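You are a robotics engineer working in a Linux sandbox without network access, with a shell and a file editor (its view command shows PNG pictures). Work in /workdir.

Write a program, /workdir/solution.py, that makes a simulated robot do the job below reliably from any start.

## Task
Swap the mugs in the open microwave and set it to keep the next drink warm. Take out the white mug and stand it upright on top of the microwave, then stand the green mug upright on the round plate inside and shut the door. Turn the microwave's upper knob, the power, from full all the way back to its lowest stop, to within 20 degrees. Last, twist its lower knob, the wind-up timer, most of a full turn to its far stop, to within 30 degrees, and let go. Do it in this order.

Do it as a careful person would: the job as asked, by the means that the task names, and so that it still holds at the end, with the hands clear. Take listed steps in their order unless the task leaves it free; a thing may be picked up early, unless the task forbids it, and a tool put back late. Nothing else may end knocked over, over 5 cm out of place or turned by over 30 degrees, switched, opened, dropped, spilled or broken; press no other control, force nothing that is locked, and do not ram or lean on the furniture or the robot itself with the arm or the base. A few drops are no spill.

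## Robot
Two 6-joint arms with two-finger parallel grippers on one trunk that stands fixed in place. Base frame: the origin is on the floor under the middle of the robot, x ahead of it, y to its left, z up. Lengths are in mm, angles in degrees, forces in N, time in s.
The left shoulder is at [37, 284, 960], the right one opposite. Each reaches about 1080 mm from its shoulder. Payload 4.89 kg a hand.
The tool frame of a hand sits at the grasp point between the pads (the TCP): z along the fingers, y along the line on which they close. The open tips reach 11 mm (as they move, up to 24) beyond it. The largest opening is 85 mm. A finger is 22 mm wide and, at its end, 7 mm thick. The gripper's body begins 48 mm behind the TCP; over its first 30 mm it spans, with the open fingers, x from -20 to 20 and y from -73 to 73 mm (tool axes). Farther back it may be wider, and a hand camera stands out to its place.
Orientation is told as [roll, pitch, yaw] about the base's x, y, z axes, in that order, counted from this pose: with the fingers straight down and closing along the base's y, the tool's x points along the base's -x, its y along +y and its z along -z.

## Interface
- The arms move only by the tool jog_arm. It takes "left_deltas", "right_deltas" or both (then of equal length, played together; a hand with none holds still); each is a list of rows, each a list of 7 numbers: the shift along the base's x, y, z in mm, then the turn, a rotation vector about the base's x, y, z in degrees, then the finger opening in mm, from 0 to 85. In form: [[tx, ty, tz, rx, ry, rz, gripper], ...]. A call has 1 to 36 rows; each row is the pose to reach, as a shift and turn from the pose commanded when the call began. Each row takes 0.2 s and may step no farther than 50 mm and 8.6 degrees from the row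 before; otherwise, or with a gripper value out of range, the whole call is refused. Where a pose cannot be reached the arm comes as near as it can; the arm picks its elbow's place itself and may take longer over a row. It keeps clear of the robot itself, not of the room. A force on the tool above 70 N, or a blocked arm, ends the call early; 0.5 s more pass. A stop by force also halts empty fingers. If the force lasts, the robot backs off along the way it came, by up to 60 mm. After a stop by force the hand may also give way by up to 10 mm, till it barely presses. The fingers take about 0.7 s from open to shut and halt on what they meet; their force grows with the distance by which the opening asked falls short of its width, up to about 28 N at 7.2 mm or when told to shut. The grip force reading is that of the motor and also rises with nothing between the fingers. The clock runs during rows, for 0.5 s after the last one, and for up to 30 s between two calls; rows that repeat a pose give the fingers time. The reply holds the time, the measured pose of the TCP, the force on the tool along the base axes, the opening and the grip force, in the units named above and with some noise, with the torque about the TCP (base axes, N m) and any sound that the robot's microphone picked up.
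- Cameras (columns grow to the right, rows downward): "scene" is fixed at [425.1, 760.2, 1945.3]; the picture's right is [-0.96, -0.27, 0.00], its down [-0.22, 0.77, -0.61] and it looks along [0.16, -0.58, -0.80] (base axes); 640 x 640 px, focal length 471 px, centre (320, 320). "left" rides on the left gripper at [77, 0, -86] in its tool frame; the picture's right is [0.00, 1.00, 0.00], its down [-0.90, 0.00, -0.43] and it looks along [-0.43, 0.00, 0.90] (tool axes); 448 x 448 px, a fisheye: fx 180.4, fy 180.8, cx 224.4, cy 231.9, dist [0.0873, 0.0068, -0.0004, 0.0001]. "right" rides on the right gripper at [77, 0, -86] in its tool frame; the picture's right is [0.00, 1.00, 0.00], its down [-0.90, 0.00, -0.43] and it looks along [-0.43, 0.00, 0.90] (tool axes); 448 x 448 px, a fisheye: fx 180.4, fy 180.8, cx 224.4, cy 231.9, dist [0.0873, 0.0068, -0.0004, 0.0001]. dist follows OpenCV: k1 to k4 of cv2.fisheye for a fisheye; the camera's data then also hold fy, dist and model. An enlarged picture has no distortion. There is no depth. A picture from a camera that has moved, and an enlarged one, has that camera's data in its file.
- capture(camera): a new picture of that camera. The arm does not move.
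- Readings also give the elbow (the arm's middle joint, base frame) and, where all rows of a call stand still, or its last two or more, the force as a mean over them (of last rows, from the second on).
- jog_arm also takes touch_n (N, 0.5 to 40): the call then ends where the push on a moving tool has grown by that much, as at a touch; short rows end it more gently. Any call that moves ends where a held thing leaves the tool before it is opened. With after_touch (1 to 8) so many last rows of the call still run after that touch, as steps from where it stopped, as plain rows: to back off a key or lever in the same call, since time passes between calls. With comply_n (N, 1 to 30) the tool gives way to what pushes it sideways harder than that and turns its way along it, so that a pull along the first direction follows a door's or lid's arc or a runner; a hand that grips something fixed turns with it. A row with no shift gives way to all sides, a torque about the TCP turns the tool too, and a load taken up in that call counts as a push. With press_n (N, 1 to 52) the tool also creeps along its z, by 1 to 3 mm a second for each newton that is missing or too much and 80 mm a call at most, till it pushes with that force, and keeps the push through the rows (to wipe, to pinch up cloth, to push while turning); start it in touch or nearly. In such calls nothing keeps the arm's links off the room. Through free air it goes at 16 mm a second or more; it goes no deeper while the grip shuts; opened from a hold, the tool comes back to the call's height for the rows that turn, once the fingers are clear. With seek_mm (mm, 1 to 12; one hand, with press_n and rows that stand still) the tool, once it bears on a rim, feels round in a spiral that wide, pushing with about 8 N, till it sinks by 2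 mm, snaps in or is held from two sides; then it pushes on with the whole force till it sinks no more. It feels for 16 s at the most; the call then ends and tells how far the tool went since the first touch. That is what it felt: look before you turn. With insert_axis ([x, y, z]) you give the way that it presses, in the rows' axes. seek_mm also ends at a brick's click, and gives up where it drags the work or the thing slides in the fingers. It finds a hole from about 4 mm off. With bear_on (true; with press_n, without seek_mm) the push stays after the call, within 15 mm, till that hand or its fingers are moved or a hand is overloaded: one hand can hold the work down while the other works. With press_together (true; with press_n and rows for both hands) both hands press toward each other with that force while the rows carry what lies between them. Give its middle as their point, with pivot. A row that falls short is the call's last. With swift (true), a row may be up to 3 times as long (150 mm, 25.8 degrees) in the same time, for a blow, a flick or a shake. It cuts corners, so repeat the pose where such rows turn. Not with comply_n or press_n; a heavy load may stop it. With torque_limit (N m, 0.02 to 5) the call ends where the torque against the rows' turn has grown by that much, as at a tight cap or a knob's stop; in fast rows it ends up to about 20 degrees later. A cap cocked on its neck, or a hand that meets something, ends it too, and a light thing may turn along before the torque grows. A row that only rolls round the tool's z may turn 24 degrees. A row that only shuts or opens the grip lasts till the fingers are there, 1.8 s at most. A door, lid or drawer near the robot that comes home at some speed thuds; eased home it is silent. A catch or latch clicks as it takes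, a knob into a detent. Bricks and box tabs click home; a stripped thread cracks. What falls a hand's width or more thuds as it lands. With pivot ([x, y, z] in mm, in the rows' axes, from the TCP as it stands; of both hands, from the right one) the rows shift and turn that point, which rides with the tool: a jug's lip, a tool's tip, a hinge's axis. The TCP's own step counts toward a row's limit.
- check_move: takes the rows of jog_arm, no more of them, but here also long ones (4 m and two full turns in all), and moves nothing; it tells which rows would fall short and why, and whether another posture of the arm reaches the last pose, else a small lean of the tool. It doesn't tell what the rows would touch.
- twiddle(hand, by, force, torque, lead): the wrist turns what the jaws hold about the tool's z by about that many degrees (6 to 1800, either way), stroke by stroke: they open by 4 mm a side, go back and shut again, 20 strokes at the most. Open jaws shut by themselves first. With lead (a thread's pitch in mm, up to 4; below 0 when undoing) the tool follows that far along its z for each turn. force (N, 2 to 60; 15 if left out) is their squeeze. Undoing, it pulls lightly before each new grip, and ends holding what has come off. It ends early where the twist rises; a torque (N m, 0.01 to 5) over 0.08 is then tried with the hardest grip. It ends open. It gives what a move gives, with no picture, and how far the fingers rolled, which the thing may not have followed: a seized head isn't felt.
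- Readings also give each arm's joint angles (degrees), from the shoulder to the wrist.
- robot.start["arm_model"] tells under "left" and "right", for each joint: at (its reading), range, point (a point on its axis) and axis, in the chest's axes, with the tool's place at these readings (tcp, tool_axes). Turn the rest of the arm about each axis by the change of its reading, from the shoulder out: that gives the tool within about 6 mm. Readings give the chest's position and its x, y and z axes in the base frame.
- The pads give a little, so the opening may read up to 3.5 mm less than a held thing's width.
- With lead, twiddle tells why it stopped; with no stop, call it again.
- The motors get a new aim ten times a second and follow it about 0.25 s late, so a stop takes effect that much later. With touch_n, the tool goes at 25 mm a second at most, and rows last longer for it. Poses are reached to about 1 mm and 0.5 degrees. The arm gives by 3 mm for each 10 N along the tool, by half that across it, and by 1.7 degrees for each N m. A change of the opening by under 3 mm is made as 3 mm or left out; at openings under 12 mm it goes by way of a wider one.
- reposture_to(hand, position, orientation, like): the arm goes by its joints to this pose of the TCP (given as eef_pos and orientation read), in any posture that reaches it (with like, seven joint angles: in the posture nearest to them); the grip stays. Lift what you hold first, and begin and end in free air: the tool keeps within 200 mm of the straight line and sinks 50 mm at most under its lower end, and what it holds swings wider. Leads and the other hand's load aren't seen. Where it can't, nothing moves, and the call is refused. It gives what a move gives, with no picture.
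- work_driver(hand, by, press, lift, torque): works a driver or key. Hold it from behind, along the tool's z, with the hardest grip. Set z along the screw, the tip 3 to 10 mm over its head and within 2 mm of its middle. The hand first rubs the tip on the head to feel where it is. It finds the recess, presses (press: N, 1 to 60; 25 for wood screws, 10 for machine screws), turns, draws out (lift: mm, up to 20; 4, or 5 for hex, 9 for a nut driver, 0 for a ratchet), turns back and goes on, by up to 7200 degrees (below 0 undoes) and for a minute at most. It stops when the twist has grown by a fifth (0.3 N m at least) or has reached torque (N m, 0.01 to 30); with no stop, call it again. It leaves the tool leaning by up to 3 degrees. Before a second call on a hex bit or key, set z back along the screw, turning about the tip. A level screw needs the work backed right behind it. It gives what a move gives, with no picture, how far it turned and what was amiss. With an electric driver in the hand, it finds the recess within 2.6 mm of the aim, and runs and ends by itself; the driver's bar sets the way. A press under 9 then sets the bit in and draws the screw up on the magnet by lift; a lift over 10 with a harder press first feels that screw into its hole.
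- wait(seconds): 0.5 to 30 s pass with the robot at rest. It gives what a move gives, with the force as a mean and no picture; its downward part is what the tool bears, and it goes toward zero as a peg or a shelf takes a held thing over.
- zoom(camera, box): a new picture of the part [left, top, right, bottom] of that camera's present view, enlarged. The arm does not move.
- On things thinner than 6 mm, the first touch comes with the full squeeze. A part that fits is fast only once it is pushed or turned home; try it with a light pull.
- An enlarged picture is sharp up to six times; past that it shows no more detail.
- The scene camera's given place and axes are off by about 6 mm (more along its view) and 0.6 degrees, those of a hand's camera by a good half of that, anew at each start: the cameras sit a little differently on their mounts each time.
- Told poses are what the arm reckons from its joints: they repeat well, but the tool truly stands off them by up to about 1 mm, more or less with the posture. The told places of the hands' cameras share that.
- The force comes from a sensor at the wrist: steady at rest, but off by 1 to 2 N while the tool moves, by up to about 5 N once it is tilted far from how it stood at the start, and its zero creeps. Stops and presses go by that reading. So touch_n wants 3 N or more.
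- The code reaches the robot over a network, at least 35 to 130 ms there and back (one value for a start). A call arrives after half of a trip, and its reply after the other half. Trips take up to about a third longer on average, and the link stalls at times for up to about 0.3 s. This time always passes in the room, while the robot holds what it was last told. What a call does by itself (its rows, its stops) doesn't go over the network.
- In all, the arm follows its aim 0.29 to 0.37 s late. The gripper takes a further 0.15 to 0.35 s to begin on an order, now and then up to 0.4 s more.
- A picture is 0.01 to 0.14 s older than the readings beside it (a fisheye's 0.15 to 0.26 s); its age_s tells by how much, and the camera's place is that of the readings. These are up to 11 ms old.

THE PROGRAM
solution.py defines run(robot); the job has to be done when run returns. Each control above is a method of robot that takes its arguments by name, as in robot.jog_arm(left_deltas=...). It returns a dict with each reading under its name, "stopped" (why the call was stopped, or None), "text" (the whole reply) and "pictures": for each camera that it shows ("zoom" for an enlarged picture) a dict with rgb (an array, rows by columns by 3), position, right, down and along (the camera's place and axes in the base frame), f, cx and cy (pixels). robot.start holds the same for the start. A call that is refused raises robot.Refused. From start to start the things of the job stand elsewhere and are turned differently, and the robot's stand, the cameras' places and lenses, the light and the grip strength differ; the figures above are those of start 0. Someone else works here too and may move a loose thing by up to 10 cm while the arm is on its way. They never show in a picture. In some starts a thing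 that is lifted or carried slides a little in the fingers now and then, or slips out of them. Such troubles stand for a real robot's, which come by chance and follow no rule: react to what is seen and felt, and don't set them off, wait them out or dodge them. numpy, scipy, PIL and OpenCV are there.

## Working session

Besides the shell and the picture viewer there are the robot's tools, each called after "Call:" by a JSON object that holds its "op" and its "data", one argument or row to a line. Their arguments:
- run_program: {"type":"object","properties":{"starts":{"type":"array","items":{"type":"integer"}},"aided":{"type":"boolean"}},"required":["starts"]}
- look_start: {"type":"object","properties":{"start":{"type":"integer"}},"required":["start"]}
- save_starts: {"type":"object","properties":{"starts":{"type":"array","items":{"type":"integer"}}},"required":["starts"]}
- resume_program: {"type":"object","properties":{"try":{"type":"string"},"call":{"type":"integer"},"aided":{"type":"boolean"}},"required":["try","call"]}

Start 0 reads:
time: 0.0
left_eef_pos: [303.6, 242.2, 1450.5]
left_orientation: [0.0, 0.1, -0.1]
left_contact_force: [0.0, 0.0, 0.0]
left_moment: [0.0, 0.0, 0.0]
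left_gripper_width: 85.2
left_grasp_force: 0.0
left_joint angles: [9.7, -8.9, 0.0, 46.0, 37.0, 90.0, 9.6]
left_elbow: [-5.9, 423.9, 1379.9]
right_eef_pos: [375.6, -97.3, 1425.0]
right_orientation: [0.0, 0.0, 0.0]
right_contact_force: [0.0, 0.0, 0.0]
right_moment: [0.0, 0.0, 0.0]
right_gripper_width: 85.2
right_grasp_force: 0.1
right_joint angles: [28.4, 8.6, 0.0, 34.3, 43.0, 90.0, 28.4]
right_elbow: [113.1, -383.8, 1380.2]
chest position: [0.1, 0.0, 960.0]
chest axes: [[1.0, -0.0004, 0.0], [0.0004, 1.0, 0.0], [0.0, 0.0, 1.0]]
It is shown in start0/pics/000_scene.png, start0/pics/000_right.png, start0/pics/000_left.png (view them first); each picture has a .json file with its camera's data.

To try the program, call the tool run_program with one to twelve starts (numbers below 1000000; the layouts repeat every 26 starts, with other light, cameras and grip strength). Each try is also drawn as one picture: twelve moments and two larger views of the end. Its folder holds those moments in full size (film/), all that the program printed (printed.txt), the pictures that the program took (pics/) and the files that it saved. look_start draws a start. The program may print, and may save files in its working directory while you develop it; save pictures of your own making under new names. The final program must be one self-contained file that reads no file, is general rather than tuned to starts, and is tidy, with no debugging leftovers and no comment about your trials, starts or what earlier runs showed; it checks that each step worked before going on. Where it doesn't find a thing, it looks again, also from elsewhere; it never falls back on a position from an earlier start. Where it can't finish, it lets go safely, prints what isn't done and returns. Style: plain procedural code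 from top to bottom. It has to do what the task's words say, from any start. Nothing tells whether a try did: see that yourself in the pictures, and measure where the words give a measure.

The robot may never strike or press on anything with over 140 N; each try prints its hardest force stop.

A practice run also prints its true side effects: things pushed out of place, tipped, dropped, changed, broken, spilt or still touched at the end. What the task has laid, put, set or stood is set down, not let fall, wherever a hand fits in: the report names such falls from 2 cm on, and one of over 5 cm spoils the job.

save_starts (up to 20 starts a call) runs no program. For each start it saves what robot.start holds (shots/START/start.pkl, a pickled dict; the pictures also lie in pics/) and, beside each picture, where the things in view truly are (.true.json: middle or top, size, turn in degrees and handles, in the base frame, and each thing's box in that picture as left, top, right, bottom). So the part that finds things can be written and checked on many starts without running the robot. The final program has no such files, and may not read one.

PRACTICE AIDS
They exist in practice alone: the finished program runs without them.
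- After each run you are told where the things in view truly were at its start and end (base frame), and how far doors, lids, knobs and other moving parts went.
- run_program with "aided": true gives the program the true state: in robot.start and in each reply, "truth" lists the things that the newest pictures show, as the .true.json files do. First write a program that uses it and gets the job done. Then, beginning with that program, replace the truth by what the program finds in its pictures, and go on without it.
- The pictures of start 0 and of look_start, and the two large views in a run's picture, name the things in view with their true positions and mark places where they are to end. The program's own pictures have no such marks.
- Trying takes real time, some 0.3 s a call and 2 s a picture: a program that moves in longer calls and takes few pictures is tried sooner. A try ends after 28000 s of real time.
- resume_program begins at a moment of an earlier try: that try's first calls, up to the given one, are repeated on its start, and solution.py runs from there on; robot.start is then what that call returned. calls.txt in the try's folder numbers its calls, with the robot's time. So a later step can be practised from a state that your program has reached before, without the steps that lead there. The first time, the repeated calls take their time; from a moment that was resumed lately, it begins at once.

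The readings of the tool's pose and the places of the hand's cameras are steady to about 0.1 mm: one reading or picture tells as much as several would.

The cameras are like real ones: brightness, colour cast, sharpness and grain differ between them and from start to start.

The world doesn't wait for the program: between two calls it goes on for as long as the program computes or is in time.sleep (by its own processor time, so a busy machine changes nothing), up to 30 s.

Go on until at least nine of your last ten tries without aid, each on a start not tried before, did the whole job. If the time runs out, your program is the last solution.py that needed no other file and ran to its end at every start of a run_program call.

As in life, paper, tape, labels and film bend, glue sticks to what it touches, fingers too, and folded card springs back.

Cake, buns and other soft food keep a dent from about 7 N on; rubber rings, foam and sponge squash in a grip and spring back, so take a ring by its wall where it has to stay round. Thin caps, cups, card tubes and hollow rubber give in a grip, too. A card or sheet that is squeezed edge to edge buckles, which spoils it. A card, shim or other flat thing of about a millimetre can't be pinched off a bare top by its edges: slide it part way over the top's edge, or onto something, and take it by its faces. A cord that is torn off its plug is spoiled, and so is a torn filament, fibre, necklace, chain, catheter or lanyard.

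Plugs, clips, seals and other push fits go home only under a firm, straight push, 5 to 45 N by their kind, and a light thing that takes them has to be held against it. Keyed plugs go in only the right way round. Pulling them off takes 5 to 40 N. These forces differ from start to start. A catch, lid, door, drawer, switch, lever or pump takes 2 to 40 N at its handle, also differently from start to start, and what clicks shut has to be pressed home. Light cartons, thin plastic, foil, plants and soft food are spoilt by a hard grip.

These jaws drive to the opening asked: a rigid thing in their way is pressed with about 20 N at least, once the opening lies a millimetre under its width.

```bash
cd /workdir && ls -laR . | head -50 && cat start0/pics/*.json && nproc && free -g && python3 -c "import cv2, numpy, scipy; print(cv2.__version__, numpy.__version__, scipy.__version__)"
```

```text
.:
total 16
drwxr-xr-x  4 agent agent 4096 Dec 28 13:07 .
drwxr-xr-x 22 root  root  4096 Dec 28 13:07 ..
drwxr-xr-x  2 agent agent 4096 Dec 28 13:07 pics
drwxr-xr-x  3 agent agent 4096 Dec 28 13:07 start0

./pics:
total 8
drwxr-xr-x 2 agent agent 4096 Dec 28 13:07 .
drwxr-xr-x 4 agent agent 4096 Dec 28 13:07 ..

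./start0:
total 12
drwxr-xr-x 3 agent agent 4096 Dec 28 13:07 .
drwxr-xr-x 4 agent agent 4096 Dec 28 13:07 ..
drwxr-xr-x 2 agent agent 4096 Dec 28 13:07 pics

./start0/pics:
total 1184
drwxr-xr-x 2 agent agent   4096 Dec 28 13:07 .
drwxr-xr-x 3 agent agent   4096 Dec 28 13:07 ..
-rw-r--r-- 1 agent agent    268 Jan  1  1970 000_left.json
-rw-r--r-- 1 agent agent 282250 Jan  1  1970 000_left.png
-rw-r--r-- 1 agent agent    267 Jan  1  1970 000_right.json
-rw-r--r-- 1 agent agent 303072 Jan  1  1970 000_right.png
-rw-r--r-- 1 agent agent    197 Jan  1  1970 000_scene.json
-rw-r--r-- 1 agent agent 603199 Jan  1  1970 000_scene.png
{"position": [225.8, 241.5, 1536.1], "right": [0.0034, 1.0, 0.0011], "down": [0.9038, -0.0035, 0.428], "along": [0.428, -0.0005, -0.9038], "f": 180.4, "cx": 224.4, "cy": 231.9, "fy": 180.8, "dist": [0.0873, 0.0068, -0.0004, 0.0001], "model": "fisheye", "age_s": 0.195}{"position": [298.0, -96.9, 1511.1], "right": [0.0017, 1.0, 0.0012], "down": [0.903, -0.0021, 0.4296], "along": [0.4296, 0.0003, -0.903], "f": 180.4, "cx": 224.4, "cy": 231.9, "fy": 180.8, "dist": [0.0873, 0.0068, -0.0004, 0.0001], "model": "fisheye", "age_s": 0.186}{"position": [425.1, 760.2, 1945.3], "right": [-0.9626, -0.2709, 0.0], "down": [-0.2155, 0.7656, -0.6062], "along": [0.1642, -0.5835, -0.7953], "f": 471.1, "cx": 320.0, "cy": 320.0, "age_s": 0.048}2
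               total        used        free      shared  buff/cache   available
Mem:               3           0           3           0           0           3
Swap:              0           0           0
4.12.0 2.3.5 1.16.1
```

View /workdir/start0/pics/000_scene.png

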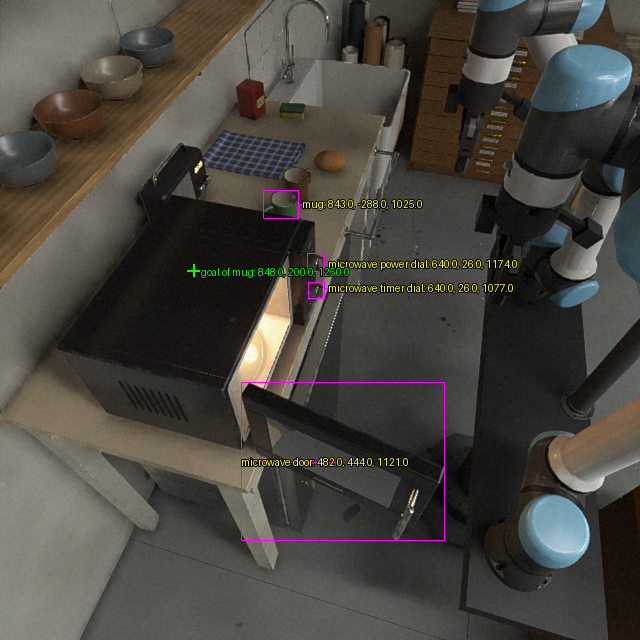

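View /workdir/start0/pics/000_right.png

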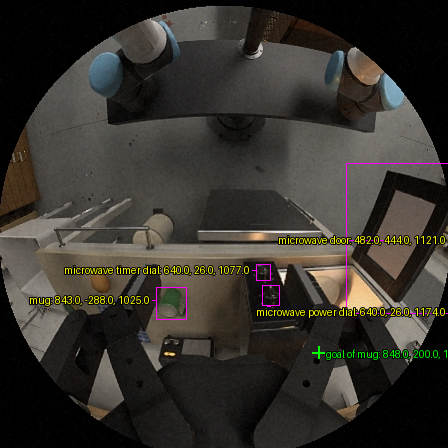

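View /workdir/start0/pics/000_left.png

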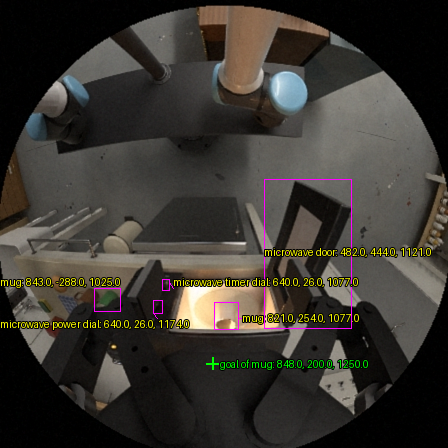

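Call:
{"op": "save_starts", "data": {
  "starts": [0,1,2,3,4,5,6,7,8,9,10,11,12,13,14,15,16,17,18,19]
}}

```text
shots/0: start.pkl, pics/000_scene.true.json, pics/000_right.true.json, pics/000_left.true.json
shots/1: start.pkl, pics/000_scene.true.json, pics/000_right.true.json, pics/000_left.true.json
shots/2: start.pkl, pics/000_scene.true.json, pics/000_right.true.json, pics/000_left.true.json
shots/3: start.pkl, pics/000_scene.true.json, pics/000_right.true.json, pics/000_left.true.json
shots/4: start.pkl, pics/000_scene.true.json, pics/000_right.true.json, pics/000_left.true.json
shots/5: start.pkl, pics/000_scene.true.json, pics/000_right.true.json, pics/000_left.true.json
shots/6: start.pkl, pics/000_scene.true.json, pics/000_right.true.json, pics/000_left.true.json
shots/7: start.pkl, pics/000_scene.true.json, pics/000_right.true.json, pics/000_left.true.json
shots/8: start.pkl, pics/000_scene.true.json, pics/000_right.true.json, pics/000_left.true.json
shots/9: start.pkl, pics/000_scene.true.json, pics/000_right.true.json, pics/000_left.true.json
shots/10: start.pkl, pics/000_scene.true.json, pics/000_right.true.json, pics/000_left.true.json
shots/11: start.pkl, pics/000_scene.true.json, pics/000_right.true.json, pics/000_left.true.json
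shots/12: start.pkl, pics/000_scene.true.json, pics/000_right.true.json, pics/000_left.true.json
shots/13: start.pkl, pics/000_scene.true.json, pics/000_right.true.json, pics/000_left.true.json
shots/14: start.pkl, pics/000_scene.true.json, pics/000_right.true.json, pics/000_left.true.json
shots/15: start.pkl, pics/000_scene.true.json, pics/000_right.true.json, pics/000_left.true.json
shots/16: start.pkl, pics/000_scene.true.json, pics/000_right.true.json, pics/000_left.true.json
shots/17: start.pkl, pics/000_scene.true.json, pics/000_right.true.json, pics/000_left.true.json
shots/18: start.pkl, pics/000_scene.true.json, pics/000_right.true.json, pics/000_left.true.json
shots/19: start.pkl, pics/000_scene.true.json, pics/000_right.true.json, pics/000_left.true.json
```

Call:
{"op": "save_starts", "data": {
  "starts": [20,21,22,23,24,25,26,27,28,29,30,31,32,33,34,35,36,37,38,39]
}}

```text
shots/20: start.pkl, pics/000_scene.true.json, pics/000_right.true.json, pics/000_left.true.json
shots/21: start.pkl, pics/000_scene.true.json, pics/000_right.true.json, pics/000_left.true.json
shots/22: start.pkl, pics/000_scene.true.json, pics/000_right.true.json, pics/000_left.true.json
shots/23: start.pkl, pics/000_scene.true.json, pics/000_right.true.json, pics/000_left.true.json
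shots/24: start.pkl, pics/000_scene.true.json, pics/000_right.true.json, pics/000_left.true.json
shots/25: start.pkl, pics/000_scene.true.json, pics/000_right.true.json, pics/000_left.true.json
shots/26: start.pkl, pics/000_scene.true.json, pics/000_right.true.json, pics/000_left.true.json
shots/27: start.pkl, pics/000_scene.true.json, pics/000_right.true.json, pics/000_left.true.json
shots/28: start.pkl, pics/000_scene.true.json, pics/000_right.true.json, pics/000_left.true.json
shots/29: start.pkl, pics/000_scene.true.json, pics/000_right.true.json, pics/000_left.true.json
shots/30: start.pkl, pics/000_scene.true.json, pics/000_right.true.json, pics/000_left.true.json
shots/31: start.pkl, pics/000_scene.true.json, pics/000_right.true.json, pics/000_left.true.json
shots/32: start.pkl, pics/000_scene.true.json, pics/000_right.true.json, pics/000_left.true.json
shots/33: start.pkl, pics/000_scene.true.json, pics/000_right.true.json, pics/000_left.true.json
shots/34: start.pkl, pics/000_scene.true.json, pics/000_right.true.json, pics/000_left.true.json
shots/35: start.pkl, pics/000_scene.true.json, pics/000_right.true.json, pics/000_left.true.json
shots/36: start.pkl, pics/000_scene.true.json, pics/000_right.true.json, pics/000_left.true.json
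shots/37: start.pkl, pics/000_scene.true.json, pics/000_right.true.json, pics/000_left.true.json
shots/38: start.pkl, pics/000_scene.true.json, pics/000_right.true.json, pics/000_left.true.json
shots/39: start.pkl, pics/000_scene.true.json, pics/000_right.true.json, pics/000_left.true.json
```

```bash
cd /workdir && ls -R shots/0 && for f in shots/0/pics/*.true.json; do echo $f; cat $f; echo; done; python3 -c "
import pickle
s=pickle.load(open('shots/0/start.pkl','rb'))
for k,v in s.items():
    if k=='pictures':
        for c,p in v.items():
            print(c,{a:(b if a!='rgb' else b.shape) for a,b in p.items()})
    else: print(k,':',v)
"
```

```text
shots/0:
pics
start.pkl

shots/0/pics:
000_left.json
000_left.png
000_left.true.json
000_right.json
000_right.png
000_right.true.json
000_scene.json
000_scene.png
000_scene.true.json
shots/0/pics/000_left.true.json
{"time_s": 0.0, "things": [{"name": "mug", "centre": [821.0, 254.0, 1077.0], "size": [117.0, 78.0, 90.0], "yaw": 36.0, "tilt": 0, "foot_top_z": [1032.0, 1122.0], "handles": [[863.0, 284.0, 1083.0]], "box": [214, 302, 238, 329]}, {"name": "microwave top", "top": [848.0, 200.0, 1250.0], "size": [440.0, 305.0], "yaw": -90.0}, {"name": "mug", "centre": [843.0, -288.0, 1025.0], "size": [117.0, 78.0, 90.0], "yaw": 45.0, "tilt": 0, "foot_top_z": [980.0, 1070.0], "handles": [[879.0, -251.0, 1031.0]], "box": [94, 288, 120, 311]}, {"name": "microwave door", "centre": [482.0, 444.0, 1121.0], "handles": [[349.0, 520.0, 1121.0]], "moves": "turns", "axis": [0.0, 0.0, -1.0], "pivot": [654.0, 428.0, 1115.0], "now": 100.0, "shut_open": [0.0, 100.0], "box": [264, 179, 351, 328]}, {"name": "microwave power dial", "centre": [640.0, 26.0, 1174.0], "handles": [[640.0, 26.0, 1174.0]], "moves": "turns", "axis": [1.0, 0.0, 0.0], "pivot":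 [654.0, 26.0, 1174.0], "now": 180.0, "shut_open": [0.0, 180.0], "box": [153, 300, 162, 313]}, {"name": "microwave timer dial", "centre": [640.0, 26.0, 1077.0], "handles": [[640.0, 26.0, 1077.0]], "moves": "turns", "axis": [1.0, 0.0, 0.0], "pivot": [654.0, 26.0, 1077.0], "now": 0.0, "shut_open": [0.0, 300.0], "box": [162, 279, 169, 290]}]}
shots/0/pics/000_right.true.json
{"time_s": 0.0, "things": [{"name": "mug", "centre": [821.0, 254.0, 1077.0], "size": [117.0, 78.0, 90.0], "yaw": 36.0, "tilt": 0, "foot_top_z": [1032.0, 1122.0], "handles": [[863.0, 284.0, 1083.0]]}, {"name": "microwave top", "top": [848.0, 200.0, 1250.0], "size": [440.0, 305.0], "yaw": -90.0}, {"name": "mug", "centre": [843.0, -288.0, 1025.0], "size": [117.0, 78.0, 90.0], "yaw": 45.0, "tilt": 0, "foot_top_z": [980.0, 1070.0], "handles": [[879.0, -251.0, 1031.0]], "box": [156, 287, 186, 319]}, {"name": "microwave door", "centre": [482.0, 444.0, 1121.0], "handles": [[349.0, 520.0, 1121.0]], "moves": "turns", "axis": [0.0, 0.0, -1.0], "pivot": [654.0, 428.0, 1115.0], "now": 100.0, "shut_open": [0.0, 100.0], "box": [346, 163, 451, 313]}, {"name": "microwave power dial", "centre": [640.0, 26.0, 1174.0], "handles": [[640.0, 26.0, 1174.0]], "moves": "turns", "axis": [1.0, 0.0, 0.0], "pivot": [654.0, 26.0, 1174.0], "now": 180.0, "shut_open": [0.0, 180.0], "box": [262, 285, 279, 305]}, {"name": "microwave timer dial", "centre": [640.0, 26.0, 1077.0], "handles": [[640.0, 26.0, 1077.0]], "moves": "turns", "axis": [1.0, 0.0, 0.0], "pivot": [654.0, 26.0, 1077.0], "now": 0.0, "shut_open": [0.0, 300.0], "box": [256, 264, 270, 280]}]}
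shots/0/pics/000_scene.true.json
{"time_s": 0.0, "things": [{"name": "mug", "centre": [821.0, 254.0, 1077.0], "size": [117.0, 78.0, 90.0], "yaw": 36.0, "tilt": 0, "foot_top_z": [1032.0, 1122.0], "handles": [[863.0, 284.0, 1083.0]]}, {"name": "microwave top", "top": [848.0, 200.0, 1250.0], "size": [440.0, 305.0], "yaw": -90.0}, {"name": "mug", "centre": [843.0, -288.0, 1025.0], "size": [117.0, 78.0, 90.0], "yaw": 45.0, "tilt": 0, "foot_top_z": [980.0, 1070.0], "handles": [[879.0, -251.0, 1031.0]], "box": [263, 190, 298, 218]}, {"name": "microwave door", "centre": [482.0, 444.0, 1121.0], "handles": [[349.0, 520.0, 1121.0]], "moves": "turns", "axis": [0.0, 0.0, -1.0], "pivot": [654.0, 428.0, 1115.0], "now": 100.0, "shut_open": [0.0, 100.0], "box": [241, 382, 444, 540]}, {"name": "microwave power dial", "centre": [640.0, 26.0, 1174.0], "handles": [[640.0, 26.0, 1174.0]], "moves": "turns", "axis": [1.0, 0.0, 0.0], "pivot": [654.0, 26.0, 1174.0], "now": 180.0, "shut_open": [0.0, 180.0], "box": [307, 253, 324, 271]}, {"name": "microwave timer dial", "centre": [640.0, 26.0, 1077.0], "handles": [[640.0, 26.0, 1077.0]], "moves": "turns", "axis": [1.0, 0.0, 0.0], "pivot": [654.0, 26.0, 1077.0], "now": 0.0, "shut_open": [0.0, 300.0], "box": [308, 282, 324, 298]}]}
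stopped : None
text : time: 0.0
left_eef_pos: [303.6, 242.2, 1450.5]
left_orientation: [0.0, 0.1, -0.1]
left_contact_force: [0.0, 0.0, 0.0]
left_moment: [0.0, 0.0, 0.0]
left_gripper_width: 85.2
left_grasp_force: 0.0
left_joint angles: [9.7, -8.9, 0.0, 46.0, 37.0, 90.0, 9.6]
left_elbow: [-5.9, 423.9, 1379.9]
right_eef_pos: [375.6, -97.3, 1425.0]
right_orientation: [0.0, 0.0, 0.0]
right_contact_force: [0.0, 0.0, 0.0]
right_moment: [0.0, 0.0, 0.0]
right_gripper_width: 85.2
right_grasp_force: 0.1
right_joint angles: [28.4, 8.6, 0.0, 34.3, 43.0, 90.0, 28.4]
right_elbow: [113.1, -383.8, 1380.2]
chest position: [0.1, 0.0, 960.0]
chest axes: [[1.0, -0.0004, 0.0], [0.0004, 1.0, 0.0], [0.0, 0.0, 1.0]]
time : 0.0
left_eef_pos : [303.6, 242.2, 1450.5]
left_orientation : [0.0, 0.1, -0.1]
left_contact_force : [0.0, 0.0, 0.0]
left_moment : [0.0, 0.0, 0.0]
left_gripper_width : 85.2
left_grasp_force : 0.0
left_joint angles : [9.7, -8.9, 0.0, 46.0, 37.0, 90.0, 9.6]
left_elbow : [-5.9, 423.9, 1379.9]
right_eef_pos : [375.6, -97.3, 1425.0]
right_orientation : [0.0, 0.0, 0.0]
right_contact_force : [0.0, 0.0, 0.0]
right_moment : [0.0, 0.0, 0.0]
right_gripper_width : 85.2
right_grasp_force : 0.1
right_joint angles : [28.4, 8.6, 0.0, 34.3, 43.0, 90.0, 28.4]
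right_elbow : [113.1, -383.8, 1380.2]
chest position : [0.1, 0.0, 960.0]
chest axes : [[1.0, -0.0004, 0.0], [0.0004, 1.0, 0.0], [0.0, 0.0, 1.0]]
scene {'position': array([ 425.1,  760.2, 1945.3]), 'right': array([-0.9626, -0.2709,  0.    ]), 'down': array([-0.2155,  0.7656, -0.6062]), 'along': array([ 0.1642, -0.5835, -0.7953]), 'f': 471.1, 'cx': 320.0, 'cy': 320.0, 'age_s': 0.048, 'rgb': (640, 640, 3)}
right {'position': array([ 298. ,  -96.9, 1511.1]), 'right': array([0.0017, 1.    , 0.0012]), 'down': array([ 0.903 , -0.0021,  0.4296]), 'along': array([ 4.296e-01,  3.000e-04, -9.030e-01]), 'f': 180.4, 'cx': 224.4, 'cy': 231.9, 'fy': 180.8, 'dist': array([ 0.0873,  0.0068, -0.0004,  0.0001]), 'model': 'fisheye', 'age_s': 0.186, 'rgb': (448, 448, 3)}
left {'position': array([ 225.8,  241.5, 1536.1]), 'right': array([0.0034, 1.    , 0.0011]), 'down': array([ 0.9038, -0.0035,  0.428 ]), 'along': array([ 4.280e-01, -5.000e-04, -9.038e-01]), 'f': 180.4, 'cx': 224.4, 'cy': 231.9, 'fy': 180.8, 'dist': array([ 0.0873,  0.0068, -0.0004,  0.0001]), 'model': 'fisheye', 'age_s': 0.195, 'rgb': (448, 448, 3)}
arm_model : {'left': {'at': [9.74, -8.9, 0.0, 45.96, 36.95, 89.99, 9.64], 'range': [[-170.0, 170.0], [-95.0, 112.0], [0.0, 0.0], [2.0, 164.0], [-66.0, 273.0], [-170.0, 170.0], [-175.0, 175.0]], 'point': [[60.0, 420.0, 0.0], [36.7, 284.0, 0.0], [36.7, 284.0, 0.0], [-6.0, 424.2, 419.9], [226.9, 384.3, 732.7], [205.4, 259.1, 732.7], [303.7, 242.2, 632.5]], 'axis': [[0.0, 0.0, -1.0], [0.1692, 0.9856, 0.0], [0.0, 0.0, 0.0], [0.1692, 0.9856, 0.0], [-0.1692, -0.9856, 0.0], [0.9856, -0.1692, -0.0019], [0.0019, -0.0002, 1.0]], 'slides': [False, False, False, False, False, False, False], 'tcp': [303.5, 242.2, 490.5], 'tool_axes': [[-1.0, 0.0017, 0.0019], [0.0017, 1.0, 0.0002], [-0.0019, 0.0002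, -1.0]]}, 'right': {'at': [28.38, 8.64, 0.0, 34.32, 42.98, 89.98, 28.4], 'range': [[-170.0, 170.0], [-95.0, 112.0], [0.0, 0.0], [2.0, 164.0], [-66.0, 273.0], [-170.0, 170.0], [-175.0, 175.0]], 'point': [[60.0, -420.0, 0.0], [-5.6, -298.6, 0.0], [-5.6, -298.6, 0.0], [112.9, -383.5, 420.2], [347.9, -256.5, 707.0], [287.6, -144.8, 707.0], [375.6, -97.2, 607.0]], 'axis': [[0.0, 0.0, 1.0], [-0.4753, 0.8798, 0.0], [0.0, 0.0, 0.0], [-0.4753, 0.8798, 0.0], [0.4753, -0.8798, 0.0], [-0.8798, -0.4753, -0.0002], [0.0, 0.0003, -1.0]], 'slides': [False, False, False, False, False, False, False], 'tcp': [375.6, -97.2, 465.0], 'tool_axes': [[-1.0, 0.0004, 0.0], [0.0004, 1.0, 0.0003], [0.0, 0.0003, -1.0]]}}
```

```bash
cd /workdir && mkdir -p dev && cat > dev/summ.py <<'E'
import pickle, json, numpy as np
for i in range(40):
    s=pickle.load(open(f'shots/{i}/start.pkl','rb'))
    T={}
    for c in ['scene','left','right']:
        t=json.load(open(f'shots/{i}/pics/000_{c}.true.json'))
        for th in t['things']:
            key=(th['name'],tuple(th.get('centre',th.get('top'))))
            T.setdefault(key,th)
    print('---',i,'L',s['left_eef_pos'],s['left_orientation'],'R',s['right_eef_pos'],s['right_orientation'],'chest',s['chest position'],'cam',s['pictures']['scene']['position'], s['pictures']['scene']['f'])
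    for k,th in T.items():
        if th['name']=='mug': print('  mug',th['centre'],th['size'],th['yaw'],th['foot_top_z'],th['handles'])
        elif th['name']=='microwave top': print('  top',th['top'],th['size'],th['yaw'])
        elif 'door' in th['name']: print('  door',th['centre'],th['handles'],th['pivot'],th['axis'],th['now'],th['shut_open'])
        else: print('  ',th['name'],th.get('centre'),th.get('axis'),th.get('pivot'),th.get('now'),th.get('shut_open'))
E
python3 dev/summ.py | head -190
```

```text
--- 0 L [303.6, 242.2, 1450.5] [0.0, 0.1, -0.1] R [375.6, -97.3, 1425.0] [0.0, 0.0, 0.0] chest [0.1, 0.0, 960.0] cam [ 425.1  760.2 1945.3] 471.1
  mug [821.0, 254.0, 1077.0] [117.0, 78.0, 90.0] 36.0 [1032.0, 1122.0] [[863.0, 284.0, 1083.0]]
  top [848.0, 200.0, 1250.0] [440.0, 305.0] -90.0
  mug [843.0, -288.0, 1025.0] [117.0, 78.0, 90.0] 45.0 [980.0, 1070.0] [[879.0, -251.0, 1031.0]]
  door [482.0, 444.0, 1121.0] [[349.0, 520.0, 1121.0]] [654.0, 428.0, 1115.0] [0.0, 0.0, -1.0] 100.0 [0.0, 100.0]
   microwave power dial [640.0, 26.0, 1174.0] [1.0, 0.0, 0.0] [654.0, 26.0, 1174.0] 180.0 [0.0, 180.0]
   microwave timer dial [640.0, 26.0, 1077.0] [1.0, 0.0, 0.0] [654.0, 26.0, 1077.0] 0.0 [0.0, 300.0]
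--- 1 L [314.2, 355.2, 1425.1] [0.0, 0.0, 0.0] R [512.8, -281.9, 1229.4] [0.0, 0.0, 0.0] chest [-0.0, -0.1, 959.9] cam [  66.5  978.8 2344.4] 786.9
  mug [879.0, 499.0, 1077.0] [117.0, 78.0, 90.0] 5.0 [1032.0, 1122.0] [[930.0, 503.0, 1083.0]]
  top [848.0, 400.0, 1250.0] [440.0, 305.0] -90.0
  mug [888.0, 23.0, 1025.0] [117.0, 78.0, 90.0] -98.0 [980.0, 1070.0] [[881.0, -28.0, 1031.0]]
   microwave plate None None None None None
  door [482.0, 644.0, 1121.0] [[348.0, 720.0, 1121.0]] [654.0, 628.0, 1115.0] [0.0, 0.0, -1.0] 100.0 [0.0, 100.0]
   microwave power dial [640.0, 226.0, 1174.0] [1.0, 0.0, 0.0] [654.0, 226.0, 1174.0] 180.0 [0.0, 180.0]
   microwave timer dial [640.0, 226.0, 1077.0] [1.0, 0.0, 0.0] [654.0, 226.0, 1077.0] 0.0 [0.0, 300.0]
   bread roll [773.0, -410.0, 1007.0] None None None None
  mug [824.0, -237.0, 1025.0] [117.0, 78.0, 90.0] -110.0 [980.0, 1070.0] [[806.0, -286.0, 1031.0]]
--- 2 L [351.6, 318.2, 1425.6] [0.0, -0.1, -0.1] R [378.9, -84.0, 1424.6] [0.0, 0.0, -0.1] chest [-0.0, -0.1, 960.0] cam [ 461.7  301.3 2282.1] 619.8
  mug [856.0, 195.0, 1077.0] [117.0, 78.0, 90.0] 180.0 [1032.0, 1122.0] [[805.0, 195.0, 1083.0]]
  top [848.0, 200.0, 1250.0] [440.0, 305.0] -90.0
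  mug [894.0, -201.0, 1025.0] [117.0, 78.0, 90.0] -136.0 [980.0, 1070.0] [[857.0, -237.0, 1031.0]]
   microwave plate None None None None None
  door [482.0, 444.0, 1121.0] [[349.0, 520.0, 1121.0]] [654.0, 428.0, 1115.0] [0.0, 0.0, -1.0] 100.0 [0.0, 100.0]
   microwave power dial [640.0, 26.0, 1174.0] [1.0, 0.0, 0.0] [654.0, 26.0, 1174.0] 180.0 [0.0, 180.0]
   microwave timer dial [640.0, 26.0, 1077.0] [1.0, 0.0, 0.0] [654.0, 26.0, 1077.0] 0.0 [0.0, 300.0]
--- 3 L [337.9, 189.9, 1425.4] [0.0, -0.1, -0.1] R [373.7, -105.5, 1424.8] [0.0, 0.0, -0.1] chest [-0.0, -0.0, 960.0] cam [ 120.2  747.1 1818.3] 661.8
  mug [806.0, 204.0, 1077.0] [117.0, 78.0, 90.0] -89.0 [1032.0, 1122.0] [[807.0, 153.0, 1083.0]]
  top [848.0, 200.0, 1250.0] [440.0, 305.0] -90.0
  mug [938.0, -213.0, 1025.0] [117.0, 78.0, 90.0] 135.0 [980.0, 1070.0] [[902.0, -177.0, 1031.0]]
   microwave plate None None None None None
  door [482.0, 444.0, 1121.0] [[349.0, 520.0, 1121.0]] [654.0, 428.0, 1115.0] [0.0, 0.0, -1.0] 100.0 [0.0, 100.0]
   microwave power dial [640.0, 26.0, 1174.0] [1.0, 0.0, 0.0] [654.0, 26.0, 1174.0] 180.0 [0.0, 180.0]
   microwave timer dial [640.0, 26.0, 1077.0] [1.0, 0.0, 0.0] [654.0, 26.0, 1077.0] 0.0 [0.0, 300.0]
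--- 4 L [280.0, 268.0, 1465.7] [0.0, 0.0, 0.0] R [512.7, -281.9, 1229.4] [0.0, 0.0, 0.0] chest [0.3, -0.1, 960.0] cam [ -16.4 1183.5 1943.8] 879.2
  mug [627.0, 314.0, 1077.0] [117.0, 78.0, 90.0] -172.0 [1032.0, 1122.0] [[576.0, 307.0, 1083.0]]
  top [698.0, 250.0, 1250.0] [440.0, 305.0] -90.0
  mug [552.0, -121.0, 1025.0] [117.0, 78.0, 90.0] -95.0 [980.0, 1070.0] [[547.0, -172.0, 1031.0]]
  door [332.0, 494.0, 1121.0] [[198.0, 570.0, 1121.0]] [504.0, 478.0, 1115.0] [0.0, 0.0, -1.0] 100.0 [0.0, 100.0]
   microwave power dial [490.0, 77.0, 1174.0] [1.0, 0.0, 0.0] [504.0, 77.0, 1174.0] 180.0 [0.0, 180.0]
   microwave timer dial [490.0, 77.0, 1077.0] [1.0, 0.0, 0.0] [504.0, 77.0, 1077.0] 0.0 [0.0, 300.0]
  mug [674.0, -387.0, 1025.0] [117.0, 78.0, 90.0] -110.0 [980.0, 1070.0] [[656.0, -436.0, 1031.0]]
   bread roll [623.0, -560.0, 1007.0] None None None None
--- 5 L [512.6, 282.0, 1229.6] [0.0, 0.0, 0.1] R [272.4, -387.5, 1424.7] [0.1, 0.0, 0.2] chest [0.1, -0.1, 960.1] cam [-173.4 -771.  1755. ] 738.6
  mug [730.0, -319.0, 1077.0] [117.0, 78.0, 90.0] -147.0 [1032.0, 1122.0] [[687.0, -347.0, 1083.0]]
  top [748.0, -300.0, 1250.0] [440.0, 305.0] -90.0
  mug [812.0, -624.0, 1025.0] [117.0, 78.0, 90.0] -55.0 [980.0, 1070.0] [[841.0, -666.0, 1031.0]]
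   microwave plate None None None None None
  door [382.0, -56.0, 1121.0] [[248.0, 20.0, 1121.0]] [554.0, -72.0, 1115.0] [0.0, 0.0, -1.0] 100.0 [0.0, 100.0]
   microwave power dial [540.0, -474.0, 1174.0] [1.0, 0.0, 0.0] [554.0, -474.0, 1174.0] 180.0 [0.0, 180.0]
   microwave timer dial [540.0, -474.0, 1077.0] [1.0, 0.0, 0.0] [554.0, -474.0, 1077.0] 0.0 [0.0, 300.0]
--- 6 L [249.2, 297.7, 1424.7] [0.0, 0.0, 0.0] R [512.9, -281.8, 1229.2] [0.0, 0.0, 0.0] chest [0.1, -0.0, 960.1] cam [ -34.2  745.3 1851.1] 670.9
  mug [775.0, 459.0, 1077.0] [117.0, 78.0, 90.0] 18.0 [1032.0, 1122.0] [[823.0, 475.0, 1083.0]]
  top [848.0, 400.0, 1250.0] [440.0, 305.0] -90.0
  mug [805.0, -37.0, 1025.0] [117.0, 78.0, 90.0] 14.0 [980.0, 1070.0] [[855.0, -25.0, 1031.0]]
  door [482.0, 644.0, 1121.0] [[348.0, 720.0, 1121.0]] [654.0, 628.0, 1115.0] [0.0, 0.0, -1.0] 100.0 [0.0, 100.0]
   microwave power dial [640.0, 226.0, 1174.0] [1.0, 0.0, 0.0] [654.0, 226.0, 1174.0] 180.0 [0.0, 180.0]
   microwave timer dial [640.0, 226.0, 1077.0] [1.0, 0.0, 0.0] [654.0, 226.0, 1077.0] 0.0 [0.0, 300.0]
   bread roll [773.0, -410.0, 1007.0] None None None None
  mug [824.0, -237.0, 1025.0] [117.0, 78.0, 90.0] -110.0 [980.0, 1070.0] [[806.0, -286.0, 1031.0]]
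--- 7 L [287.0, 377.7, 1447.6] [0.0, 0.0, 0.0] R [512.5, -282.3, 1228.9] [0.0, 0.1, 0.0] chest [0.0, -0.1, 960.0] cam [-400.3  874.8 1921.3] 709.1
  mug [886.0, 526.0, 1077.0] [117.0, 78.0, 90.0] -17.0 [1032.0, 1122.0] [[935.0, 511.0, 1083.0]]
  top [898.0, 450.0, 1250.0] [440.0, 305.0] -90.0
  mug [972.0, -36.0, 1025.0] [117.0, 78.0, 90.0] 167.0 [980.0, 1070.0] [[922.0, -24.0, 1031.0]]
   microwave plate None None None None None
  door [532.0, 694.0, 1121.0] [[398.0, 770.0, 1121.0]] [704.0, 678.0, 1115.0] [0.0, 0.0, -1.0] 100.0 [0.0, 100.0]
   microwave power dial [690.0, 276.0, 1174.0] [1.0, 0.0, 0.0] [704.0, 276.0, 1174.0] 180.0 [0.0, 180.0]
   microwave timer dial [690.0, 276.0, 1077.0] [1.0, 0.0, 0.0] [704.0, 276.0, 1077.0] 0.0 [0.0, 300.0]
   bread roll [823.0, -360.0, 1007.0] None None None None
  mug [874.0, -187.0, 1025.0] [117.0, 78.0, 90.0] -110.0 [980.0, 1070.0] [[856.0, -236.0, 1031.0]]
--- 8 L [351.6, 318.5, 1425.3] [0.0, 0.0, -0.1] R [386.4, -38.8, 1424.4] [0.0, 0.0, 0.0] chest [0.0, -0.2, 960.0] cam [-268.7  776.8 1545.1] 650.9
  mug [634.0, 242.0, 1077.0] [117.0, 78.0, 90.0] -81.0 [1032.0, 1122.0] [[642.0, 192.0, 1083.0]]
  top [698.0, 250.0, 1250.0] [440.0, 305.0] -90.0
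  mug [897.0, -204.0, 1025.0] [117.0, 78.0, 90.0] -74.0 [980.0, 1070.0] [[911.0, -254.0, 1031.0]]
   microwave plate None None None None None
  door [333.0, 494.0, 1121.0] [[199.0, 570.0, 1121.0]] [504.0, 478.0, 1115.0] [0.0, 0.0, -1.0] 100.0 [0.0, 100.0]
   microwave power dial [490.0, 76.0, 1174.0] [1.0, 0.0, 0.0] [504.0, 76.0, 1174.0] 180.0 [0.0, 180.0]
   microwave timer dial [490.0, 76.0, 1077.0] [1.0, 0.0, 0.0] [504.0, 76.0, 1077.0] 0.0 [0.0, 300.0]
--- 9 L [336.1, 193.8, 1424.7] [0.0, 0.1, 0.0] R [380.2, -76.2, 1424.6] [0.0, 0.0, 0.0] chest [0.0, 0.0, 959.8] cam [ 702.6 -525.4 1855.1] 605.4
  mug [840.0, 200.0, 1077.0] [117.0, 78.0, 90.0] -43.0 [1032.0, 1122.0] [[877.0, 165.0, 1083.0]]
  top [848.0, 200.0, 1250.0] [440.0, 305.0] -90.0
  mug [781.0, -121.0, 1025.0] [117.0, 78.0, 90.0] 114.0 [980.0, 1070.0] [[761.0, -74.0, 1031.0]]
   microwave plate None None None None None
  door [482.0, 444.0, 1121.0] [[349.0, 520.0, 1121.0]] [654.0, 428.0, 1115.0] [0.0, 0.0, -1.0] 100.0 [0.0, 100.0]
   microwave power dial [640.0, 26.0, 1174.0] [1.0, 0.0, 0.0] [654.0, 26.0, 1174.0] 180.0 [0.0, 180.0]
   microwave timer dial [640.0, 26.0, 1077.0] [1.0, 0.0, 0.0] [654.0, 26.0, 1077.0] 0.0 [0.0, 300.0]
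--- 10 L [300.1, 367.2, 1425.3] [0.0, 0.0, 0.0] R [512.8, -281.8, 1229.7] [0.0, 0.0, 0.0] chest [-0.1, -0.1, 960.1] cam [-381.6  738.7 1494.1] 879.2
  mug [590.0, 348.0, 1077.0] [117.0, 78.0, 90.0] 34.0 [1032.0, 1122.0] [[633.0, 377.0, 1083.0]]
  top [648.0, 300.0, 1250.0] [440.0, 305.0] -90.0
  mug [612.0, -83.0, 1025.0] [117.0, 78.0, 90.0] 37.0 [980.0, 1070.0] [[653.0, -52.0, 1031.0]]
   microwave plate None None None None None
  door [282.0, 544.0, 1121.0] [[148.0, 620.0, 1121.0]] [454.0, 528.0, 1115.0] [0.0, 0.0, -1.0] 100.0 [0.0, 100.0]
   microwave power dial [440.0, 127.0, 1174.0] [1.0, 0.0, 0.0] [454.0, 127.0, 1174.0] 180.0 [0.0, 180.0]
   microwave timer dial [440.0, 127.0, 1077.0] [1.0, 0.0, 0.0] [454.0, 127.0, 1077.0] 0.0 [0.0, 300.0]
  mug [624.0, -337.0, 1025.0] [117.0, 78.0, 90.0] -110.0 [980.0, 1070.0] [[606.0, -386.0, 1031.0]]
   bread roll [573.0, -510.0, 1007.0] None None None None
   radio tuning knob [911.0, -269.0, 1036.0] [1.0, 0.0, 0.0] [919.0, -269.0, 1036.0] 0.0 [0.0, 270.0]
   radio volume knob [911.0, -222.0, 1036.0] [1.0, 0.0, 0.0] [919.0, -222.0, 1036.0] 0.0 [0.0, 270.0]
--- 11 L [387.7, 14.0, 1424.5] [0.0, 0.0, 0.0] R [300.1, -246.7, 1424.1] [0.0, 0.1, -0.2] chest [0.1, 0.0, 960.0] cam [ 441.7  604.3 2036.5] 741.4
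  mug [842.0, -123.0, 1077.0] [117.0, 78.0, 90.0] 32.0 [1032.0, 1122.0] [[886.0, -96.0, 1083.0]]
  top [797.0, -150.0, 1250.0] [440.0, 305.0] -90.0
  mug [976.0, -654.0, 1025.0] [117.0, 78.0, 90.0] -81.0 [980.0, 1070.0] [[984.0, -705.0, 1031.0]]
   microwave plate None None None None None
  door [432.0, 94.0, 1121.0] [[298.0, 170.0, 1121.0]] [604.0, 78.0, 1115.0] [0.0, 0.0, -1.0] 100.0 [0.0, 100.0]
   microwave power dial [590.0, -324.0, 1174.0] [1.0, 0.0, 0.0] [604.0, -324.0, 1174.0] 180.0 [0.0, 180.0]
   microwave timer dial [590.0, -324.0, 1077.0] [1.0, 0.0, 0.0] [604.0, -324.0, 1077.0] 0.0 [0.0, 300.0]
--- 12 L [386.5, 38.5, 1424.2] [0.2, 0.0, 0.1] R [353.8, -316.1, 1424.8] [0.0, 0.0, -0.1] chest [-0.1, 0.1, 959.9] cam [ -370.2 -1117.9  1660.4] 879.2
  mug [797.0, -74.0, 1077.0] [117.0, 78.0, 90.0] -156.0 [1032.0, 1122.0] [[750.0, -95.0, 1083.0]]
  top [797.0, -150.0, 1250.0] [440.0, 305.0] -90.0
  mug [833.0, -451.0, 1025.0] [117.0, 78.0, 90.0] -5.0 [980.0, 1070.0] [[885.0, -455.0, 1031.0]]
   microwave plate None None None None None
  door [432.0, 94.0, 1121.0] [[298.0, 170.0, 1121.0]] [604.0, 78.0, 1115.0] [0.0, 0.0, -1.0] 100.0 [0.0, 100.0]
   microwave power dial [590.0, -324.0, 1174.0] [1.0, 0.0, 0.0] [604.0, -324.0, 1174.0] 180.0 [0.0, 180.0]
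   microwave timer dial [590.0, -324.0, 1077.0] [1.0, 0.0, 0.0] [604.0, -324.0, 1077.0] 0.0 [0.0, 300.0]
--- 13 L [340.7, 186.0, 1445.5] [0.0, 0.0, -0.1] R [371.2, -112.4, 1424.8] [0.0, 0.0, 0.0] chest [0.0, -0.2, 959.9] cam [ 169.6  640.6 1977.3] 606.3
  mug [838.0, 218.0, 1077.0] [117.0, 78.0, 90.0] 171.0 [1032.0, 1122.0] [[787.0, 226.0, 1083.0]]
  top [848.0, 200.0, 1250.0] [440.0, 305.0] -90.0
  mug [1000.0, -218.0, 1025.0] [117.0, 78.0, 90.0] 75.0 [980.0, 1070.0] [[1013.0, -169.0, 1031.0]]
   microwave plate None None None None None
  door [482.0, 444.0, 1121.0] [[349.0, 520.0, 1121.0]] [654.0, 428.0, 1115.0] [0.0, 0.0, -1.0] 100.0 [0.0, 100.0]
   microwave power dial [640.0, 26.0, 1174.0] [1.0, 0.0, 0.0] [654.0, 26.0, 1174.0] 180.0 [0.0, 180.0]
   microwave timer dial [640.0, 26.0, 1077.0] [1.0, 0.0, 0.0] [654.0, 26.0, 1077.0] 0.0 [0.0, 300.0]
--- 14 L [300.2, 245.8, 1424.8] [0.0, 0.0, 0.0] R [379.2, -83.4, 1424.7] [0.0, 0.0, 0.0] chest [-0.1, -0.1, 960.0] cam [  53.7 -995.8 1620. ] 745.8
  mug [836.0, 327.0, 1077.0] [117.0, 78.0, 90.0] -93.0 [1032.0, 1122.0] [[833.0, 276.0, 1083.0]]
  top [848.0, 200.0, 1250.0] [440.0, 305.0] -90.0
  mug [861.0, -87.0, 1025.0] [117.0, 78.0, 90.0] -139.0 [980.0, 1070.0] [[822.0, -121.0, 1031.0]]
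   microwave plate None None None None None
  door [482.0, 444.0, 1121.0] [[349.0, 520.0, 1121.0]] [654.0, 428.0, 1115.0] [0.0, 0.0, -1.0] 100.0 [0.0, 100.0]
   microwave power dial [640.0, 26.0, 1174.0] [1.0, 0.0, 0.0] [654.0, 26.0, 1174.0] 180.0 [0.0, 180.0]
   microwave timer dial [640.0, 26.0, 1077.0] [1.0, 0.0, 0.0] [654.0, 26.0, 1077.0] 0.0 [0.0, 300.0]
--- 15 L [310.3, 233.2, 1424.8] [0.0, 0.0, -0.1] R [387.3, -20.3, 1425.0] [0.0, 0.0, 0.0] chest [0.1, 0.1, 959.8] cam [ -23.8  792.6 1784.2] 635.8
  mug [872.0, 210.0, 1077.0] [117.0, 78.0, 90.0] 103.0 [1032.0, 1122.0] [[861.0, 260.0, 1083.0]]
  top [848.0, 200.0, 1250.0] [440.0, 305.0] -90.0
  mug [815.0, -140.0, 1025.0] [117.0, 78.0, 90.0] 5.0 [980.0, 1070.0] [[867.0, -135.0, 1031.0]]
   microwave plate None None None None None
  door [482.0, 444.0, 1121.0] [[349.0, 520.0, 1121.0]] [654.0, 428.0, 1115.0] [0.0, 0.0, -1.0] 100.0 [0.0, 100.0]
   microwave power dial [640.0, 26.0, 1174.0] [1.0, 0.0, 0.0] [654.0, 26.0, 1174.0] 180.0 [0.0, 180.0]
   microwave timer dial [640.0, 26.0, 1077.0] [1.0, 0.0, 0.0] [654.0, 26.0, 1077.0] 0.0 [0.0, 300.0]
--- 16 L [310.9, 232.1, 1450.2] [0.0, 0.0, 0.0] R [377.7, -86.3, 1424.8] [0.0, 0.0, 0.0] chest [0.1, -0.1, 960.1] cam [ 503.1 -290.2 2272.5] 560.2
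  mug [881.0, 213.0, 1077.0] [117.0, 78.0, 90.0] -89.0 [1032.0, 1122.0] [[883.0, 162.0, 1083.0]]
  top [848.0, 200.0, 1250.0] [440.0, 305.0] -90.0
  mug [1006.0, -248.0, 1025.0] [117.0, 78.0, 90.0] 167.0 [980.0, 1070.0] [[956.0, -237.0, 1031.0]]
   microwave plate None None None None None
  door [482.0, 444.0, 1121.0] [[349.0, 520.0, 1121.0]] [654.0, 428.0, 1115.0] [0.0, 0.0, -1.0] 100.0 [0.0, 100.0]
   microwave power dial [640.0, 26.0, 1174.0] [1.0, 0.0, 0.0] [654.0, 26.0, 1174.0] 180.0 [0.0, 180.0]
   microwave timer dial [640.0, 26.0, 1077.0] [1.0, 0.0, 0.0] [654.0, 26.0, 1077.0] 0.0 [0.0, 300.0]
--- 17 L [300.9, 244.7, 1425.3] [0.0, 0.0, -0.1] R [375.3, -98.8, 1424.8] [0.0, 0.0, 0.0] chest [-0.1, -0.2, 959.9] cam [  11.9 1343.2 2331.8] 879.2
  mug [821.0, 206.0, 1077.0] [117.0, 78.0, 90.0] 87.0 [1032.0, 1122.0] [[823.0, 258.0, 1083.0]]
  top [848.0, 200.0, 1250.0] [440.0, 305.0] -90.0
  mug [956.0, -209.0, 1025.0] [117.0, 78.0, 90.0] -18.0 [980.0, 1070.0] [[1004.0, -225.0, 1031.0]]
   microwave plate None None None None None
  door [482.0, 444.0, 1121.0] [[349.0, 520.0, 1121.0]] [654.0, 428.0, 1115.0] [0.0, 0.0, -1.0] 100.0 [0.0, 100.0]
   microwave power dial [640.0, 26.0, 1174.0] [1.0, 0.0, 0.0] [654.0, 26.0, 1174.0] 180.0 [0.0, 180.0]
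   microwave timer dial [640.0, 26.0, 1077.0] [1.0, 0.0, 0.0] [654.0, 26.0, 1077.0] 0.0 [0.0, 300.0]
--- 18 L [325.5, 345.2, 1425.5] [0.1, -0.1, 0.0] R [387.5, -19.7, 1424.7] [0.0, 0.0, 0.0] chest [0.0, -0.2, 960.1] cam [-317.9 1412.7 2134. ] 879.2
  mug [670.0, 307.0, 1077.0] [117.0, 78.0, 90.0] -138.0 [1032.0, 1122.0] [[632.0, 273.0, 1083.0]]
  top [698.0, 250.0, 1250.0] [440.0, 305.0] -90.0
  mug [718.0, -231.0, 1025.0] [117.0, 78.0, 90.0] -152.0 [980.0, 1070.0] [[673.0, -255.0, 1031.0]]
   microwave plate None None None None None
  door [333.0, 494.0, 1121.0] [[199.0, 570.0, 1121.0]] [504.0, 478.0, 1115.0] [0.0, 0.0, -1.0] 100.0 [0.0, 100.0]
   microwave power dial [490.0, 76.0, 1174.0] [1.0, 0.0, 0.0] [504.0, 76.0, 1174.0] 180.0 [0.0, 180.0]
   microwave timer dial [490.0, 76.0, 1077.0] [1.0, 0.0, 0.0] [504.0, 76.0, 1077.0] 0.0 [0.0, 300.0]
--- 19 L [329.0, 206.2, 1425.1] [0.0, 0.0, 0.0] R [383.3, -59.5, 1424.6] [0.0, 0.0, 0.0] chest [0.0, 0.2, 960.2] cam [  81.9 -824.3 2027.9] 694.2
  mug [764.0, 271.0, 1077.0] [117.0, 78.0, 90.0] -78.0 [1032.0, 1122.0] [[775.0, 221.0, 1083.0]]
  top [848.0, 200.0, 1250.0] [440.0, 305.0] -90.0
  mug [901.0, -237.0, 1025.0] [117.0, 78.0, 90.0] -35.0 [980.0, 1070.0] [[943.0, -267.0, 1031.0]]
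   microwave plate None None None None None
  door [482.0, 444.0, 1121.0] [[349.0, 520.0, 1121.0]] [654.0, 428.0, 1115.0] [0.0, 0.0, -1.0] 100.0 [0.0, 100.0]
   microwave power dial [640.0, 26.0, 1174.0] [1.0, 0.0, 0.0] [654.0, 26.0, 1174.0] 180.0 [0.0, 180.0]
   microwave timer dial [640.0, 26.0, 1077.0] [1.0, 0.0, 0.0] [654.0, 26.0, 1077.0] 0.0 [0.0, 300.0]
--- 20 L [298.8, 368.4, 1425.5] [0.0, -0.2, 0.0] R [513.1, -282.0, 1229.7] [0.0, 0.0, 0.0] chest [-0.1, -0.1, 960.0] cam [-371.1  686.6 1389.5] 879.2
  mug [699.0, 338.0, 1077.0] [117.0, 78.0, 90.0] -23.0 [1032.0, 1122.0] [[747.0, 318.0, 1083.0]]
  top [698.0, 250.0, 1250.0] [440.0, 305.0] -90.0
  mug [646.0, -128.0, 1025.0] [117.0, 78.0, 90.0] -100.0 [980.0, 1070.0] [[637.0, -179.0, 1031.0]]
   microwave plate None None None None None
  door [332.0, 494.0, 1121.0] [[198.0, 570.0, 1121.0]] [504.0, 478.0, 1115.0] [0.0, 0.0, -1.0] 100.0 [0.0, 100.0]
   microwave power dial [490.0, 77.0, 1174.0] [1.0, 0.0, 0.0] [504.0, 77.0, 1174.0] 180.0 [0.0, 180.0]
   microwave timer dial [490.0, 77.0, 1077.0] [1.0, 0.0, 0.0] [504.0, 77.0, 1077.0] 0.0 [0.0, 300.0]
  mug [674.0, -387.0, 1025.0] [117.0, 78.0, 90.0] -110.0 [980.0, 1070.0] [[656.0, -436.0, 1031.0]]
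   bread roll [623.0, -560.0, 1007.0] None None None None
--- 21 L [309.2, 235.0, 1425.6] [0.0, 0.0, 0.1] R [375.2, -97.3, 1424.9] [0.0, 0.0, 0.0] chest [0.1, -0.1, 960.1] cam [   7.4  956.8 2072.5] 879.2
  mug [805.0, 280.0, 1077.0] [117.0, 78.0, 90.0] 116.0 [1032.0, 1122.0] [[782.0, 326.0, 1083.0]]
  top [848.0, 200.0, 1250.0] [440.0, 305.0] -90.0
  mug [711.0, -224.0, 1025.0] [117.0, 78.0, 90.0] 122.0 [980.0, 1070.0] [[684.0, -181.0, 1031.0]]
  door [482.0, 444.0, 1121.0] [[349.0, 520.0, 1121.0]] [654.0, 428.0, 1115.0] [0.0, 0.0, -1.0] 100.0 [0.0, 100.0]
   microwave power dial [640.0, 26.0, 1174.0] [1.0, 0.0, 0.0] [654.0, 26.0, 1174.0] 180.0 [0.0, 180.0]
   microwave timer dial [640.0, 26.0, 1077.0] [1.0, 0.0, 0.0] [654.0, 26.0, 1077.0] 0.0 [0.0, 300.0]
--- 22 L [355.0, 313.7, 1424.1] [-0.1, 0.2, 0.0] R [513.1, -282.7, 1229.5] [-0.1, -0.1, 0.0] chest [0.0, -0.1, 959.9] cam [ -63.5  843.6 1557.6] 579.8
  mug [905.0, 469.0, 1077.0] [117.0, 78.0, 90.0] -11.0 [1032.0, 1122.0] [[956.0, 460.0, 1083.0]]
  top [898.0, 350.0, 1250.0] [440.0, 305.0] -90.0
  mug [951.0, 15.0, 1025.0] [117.0, 78.0, 90.0] -47.0 [980.0, 1070.0] [[986.0, -22.0, 1031.0]]
```

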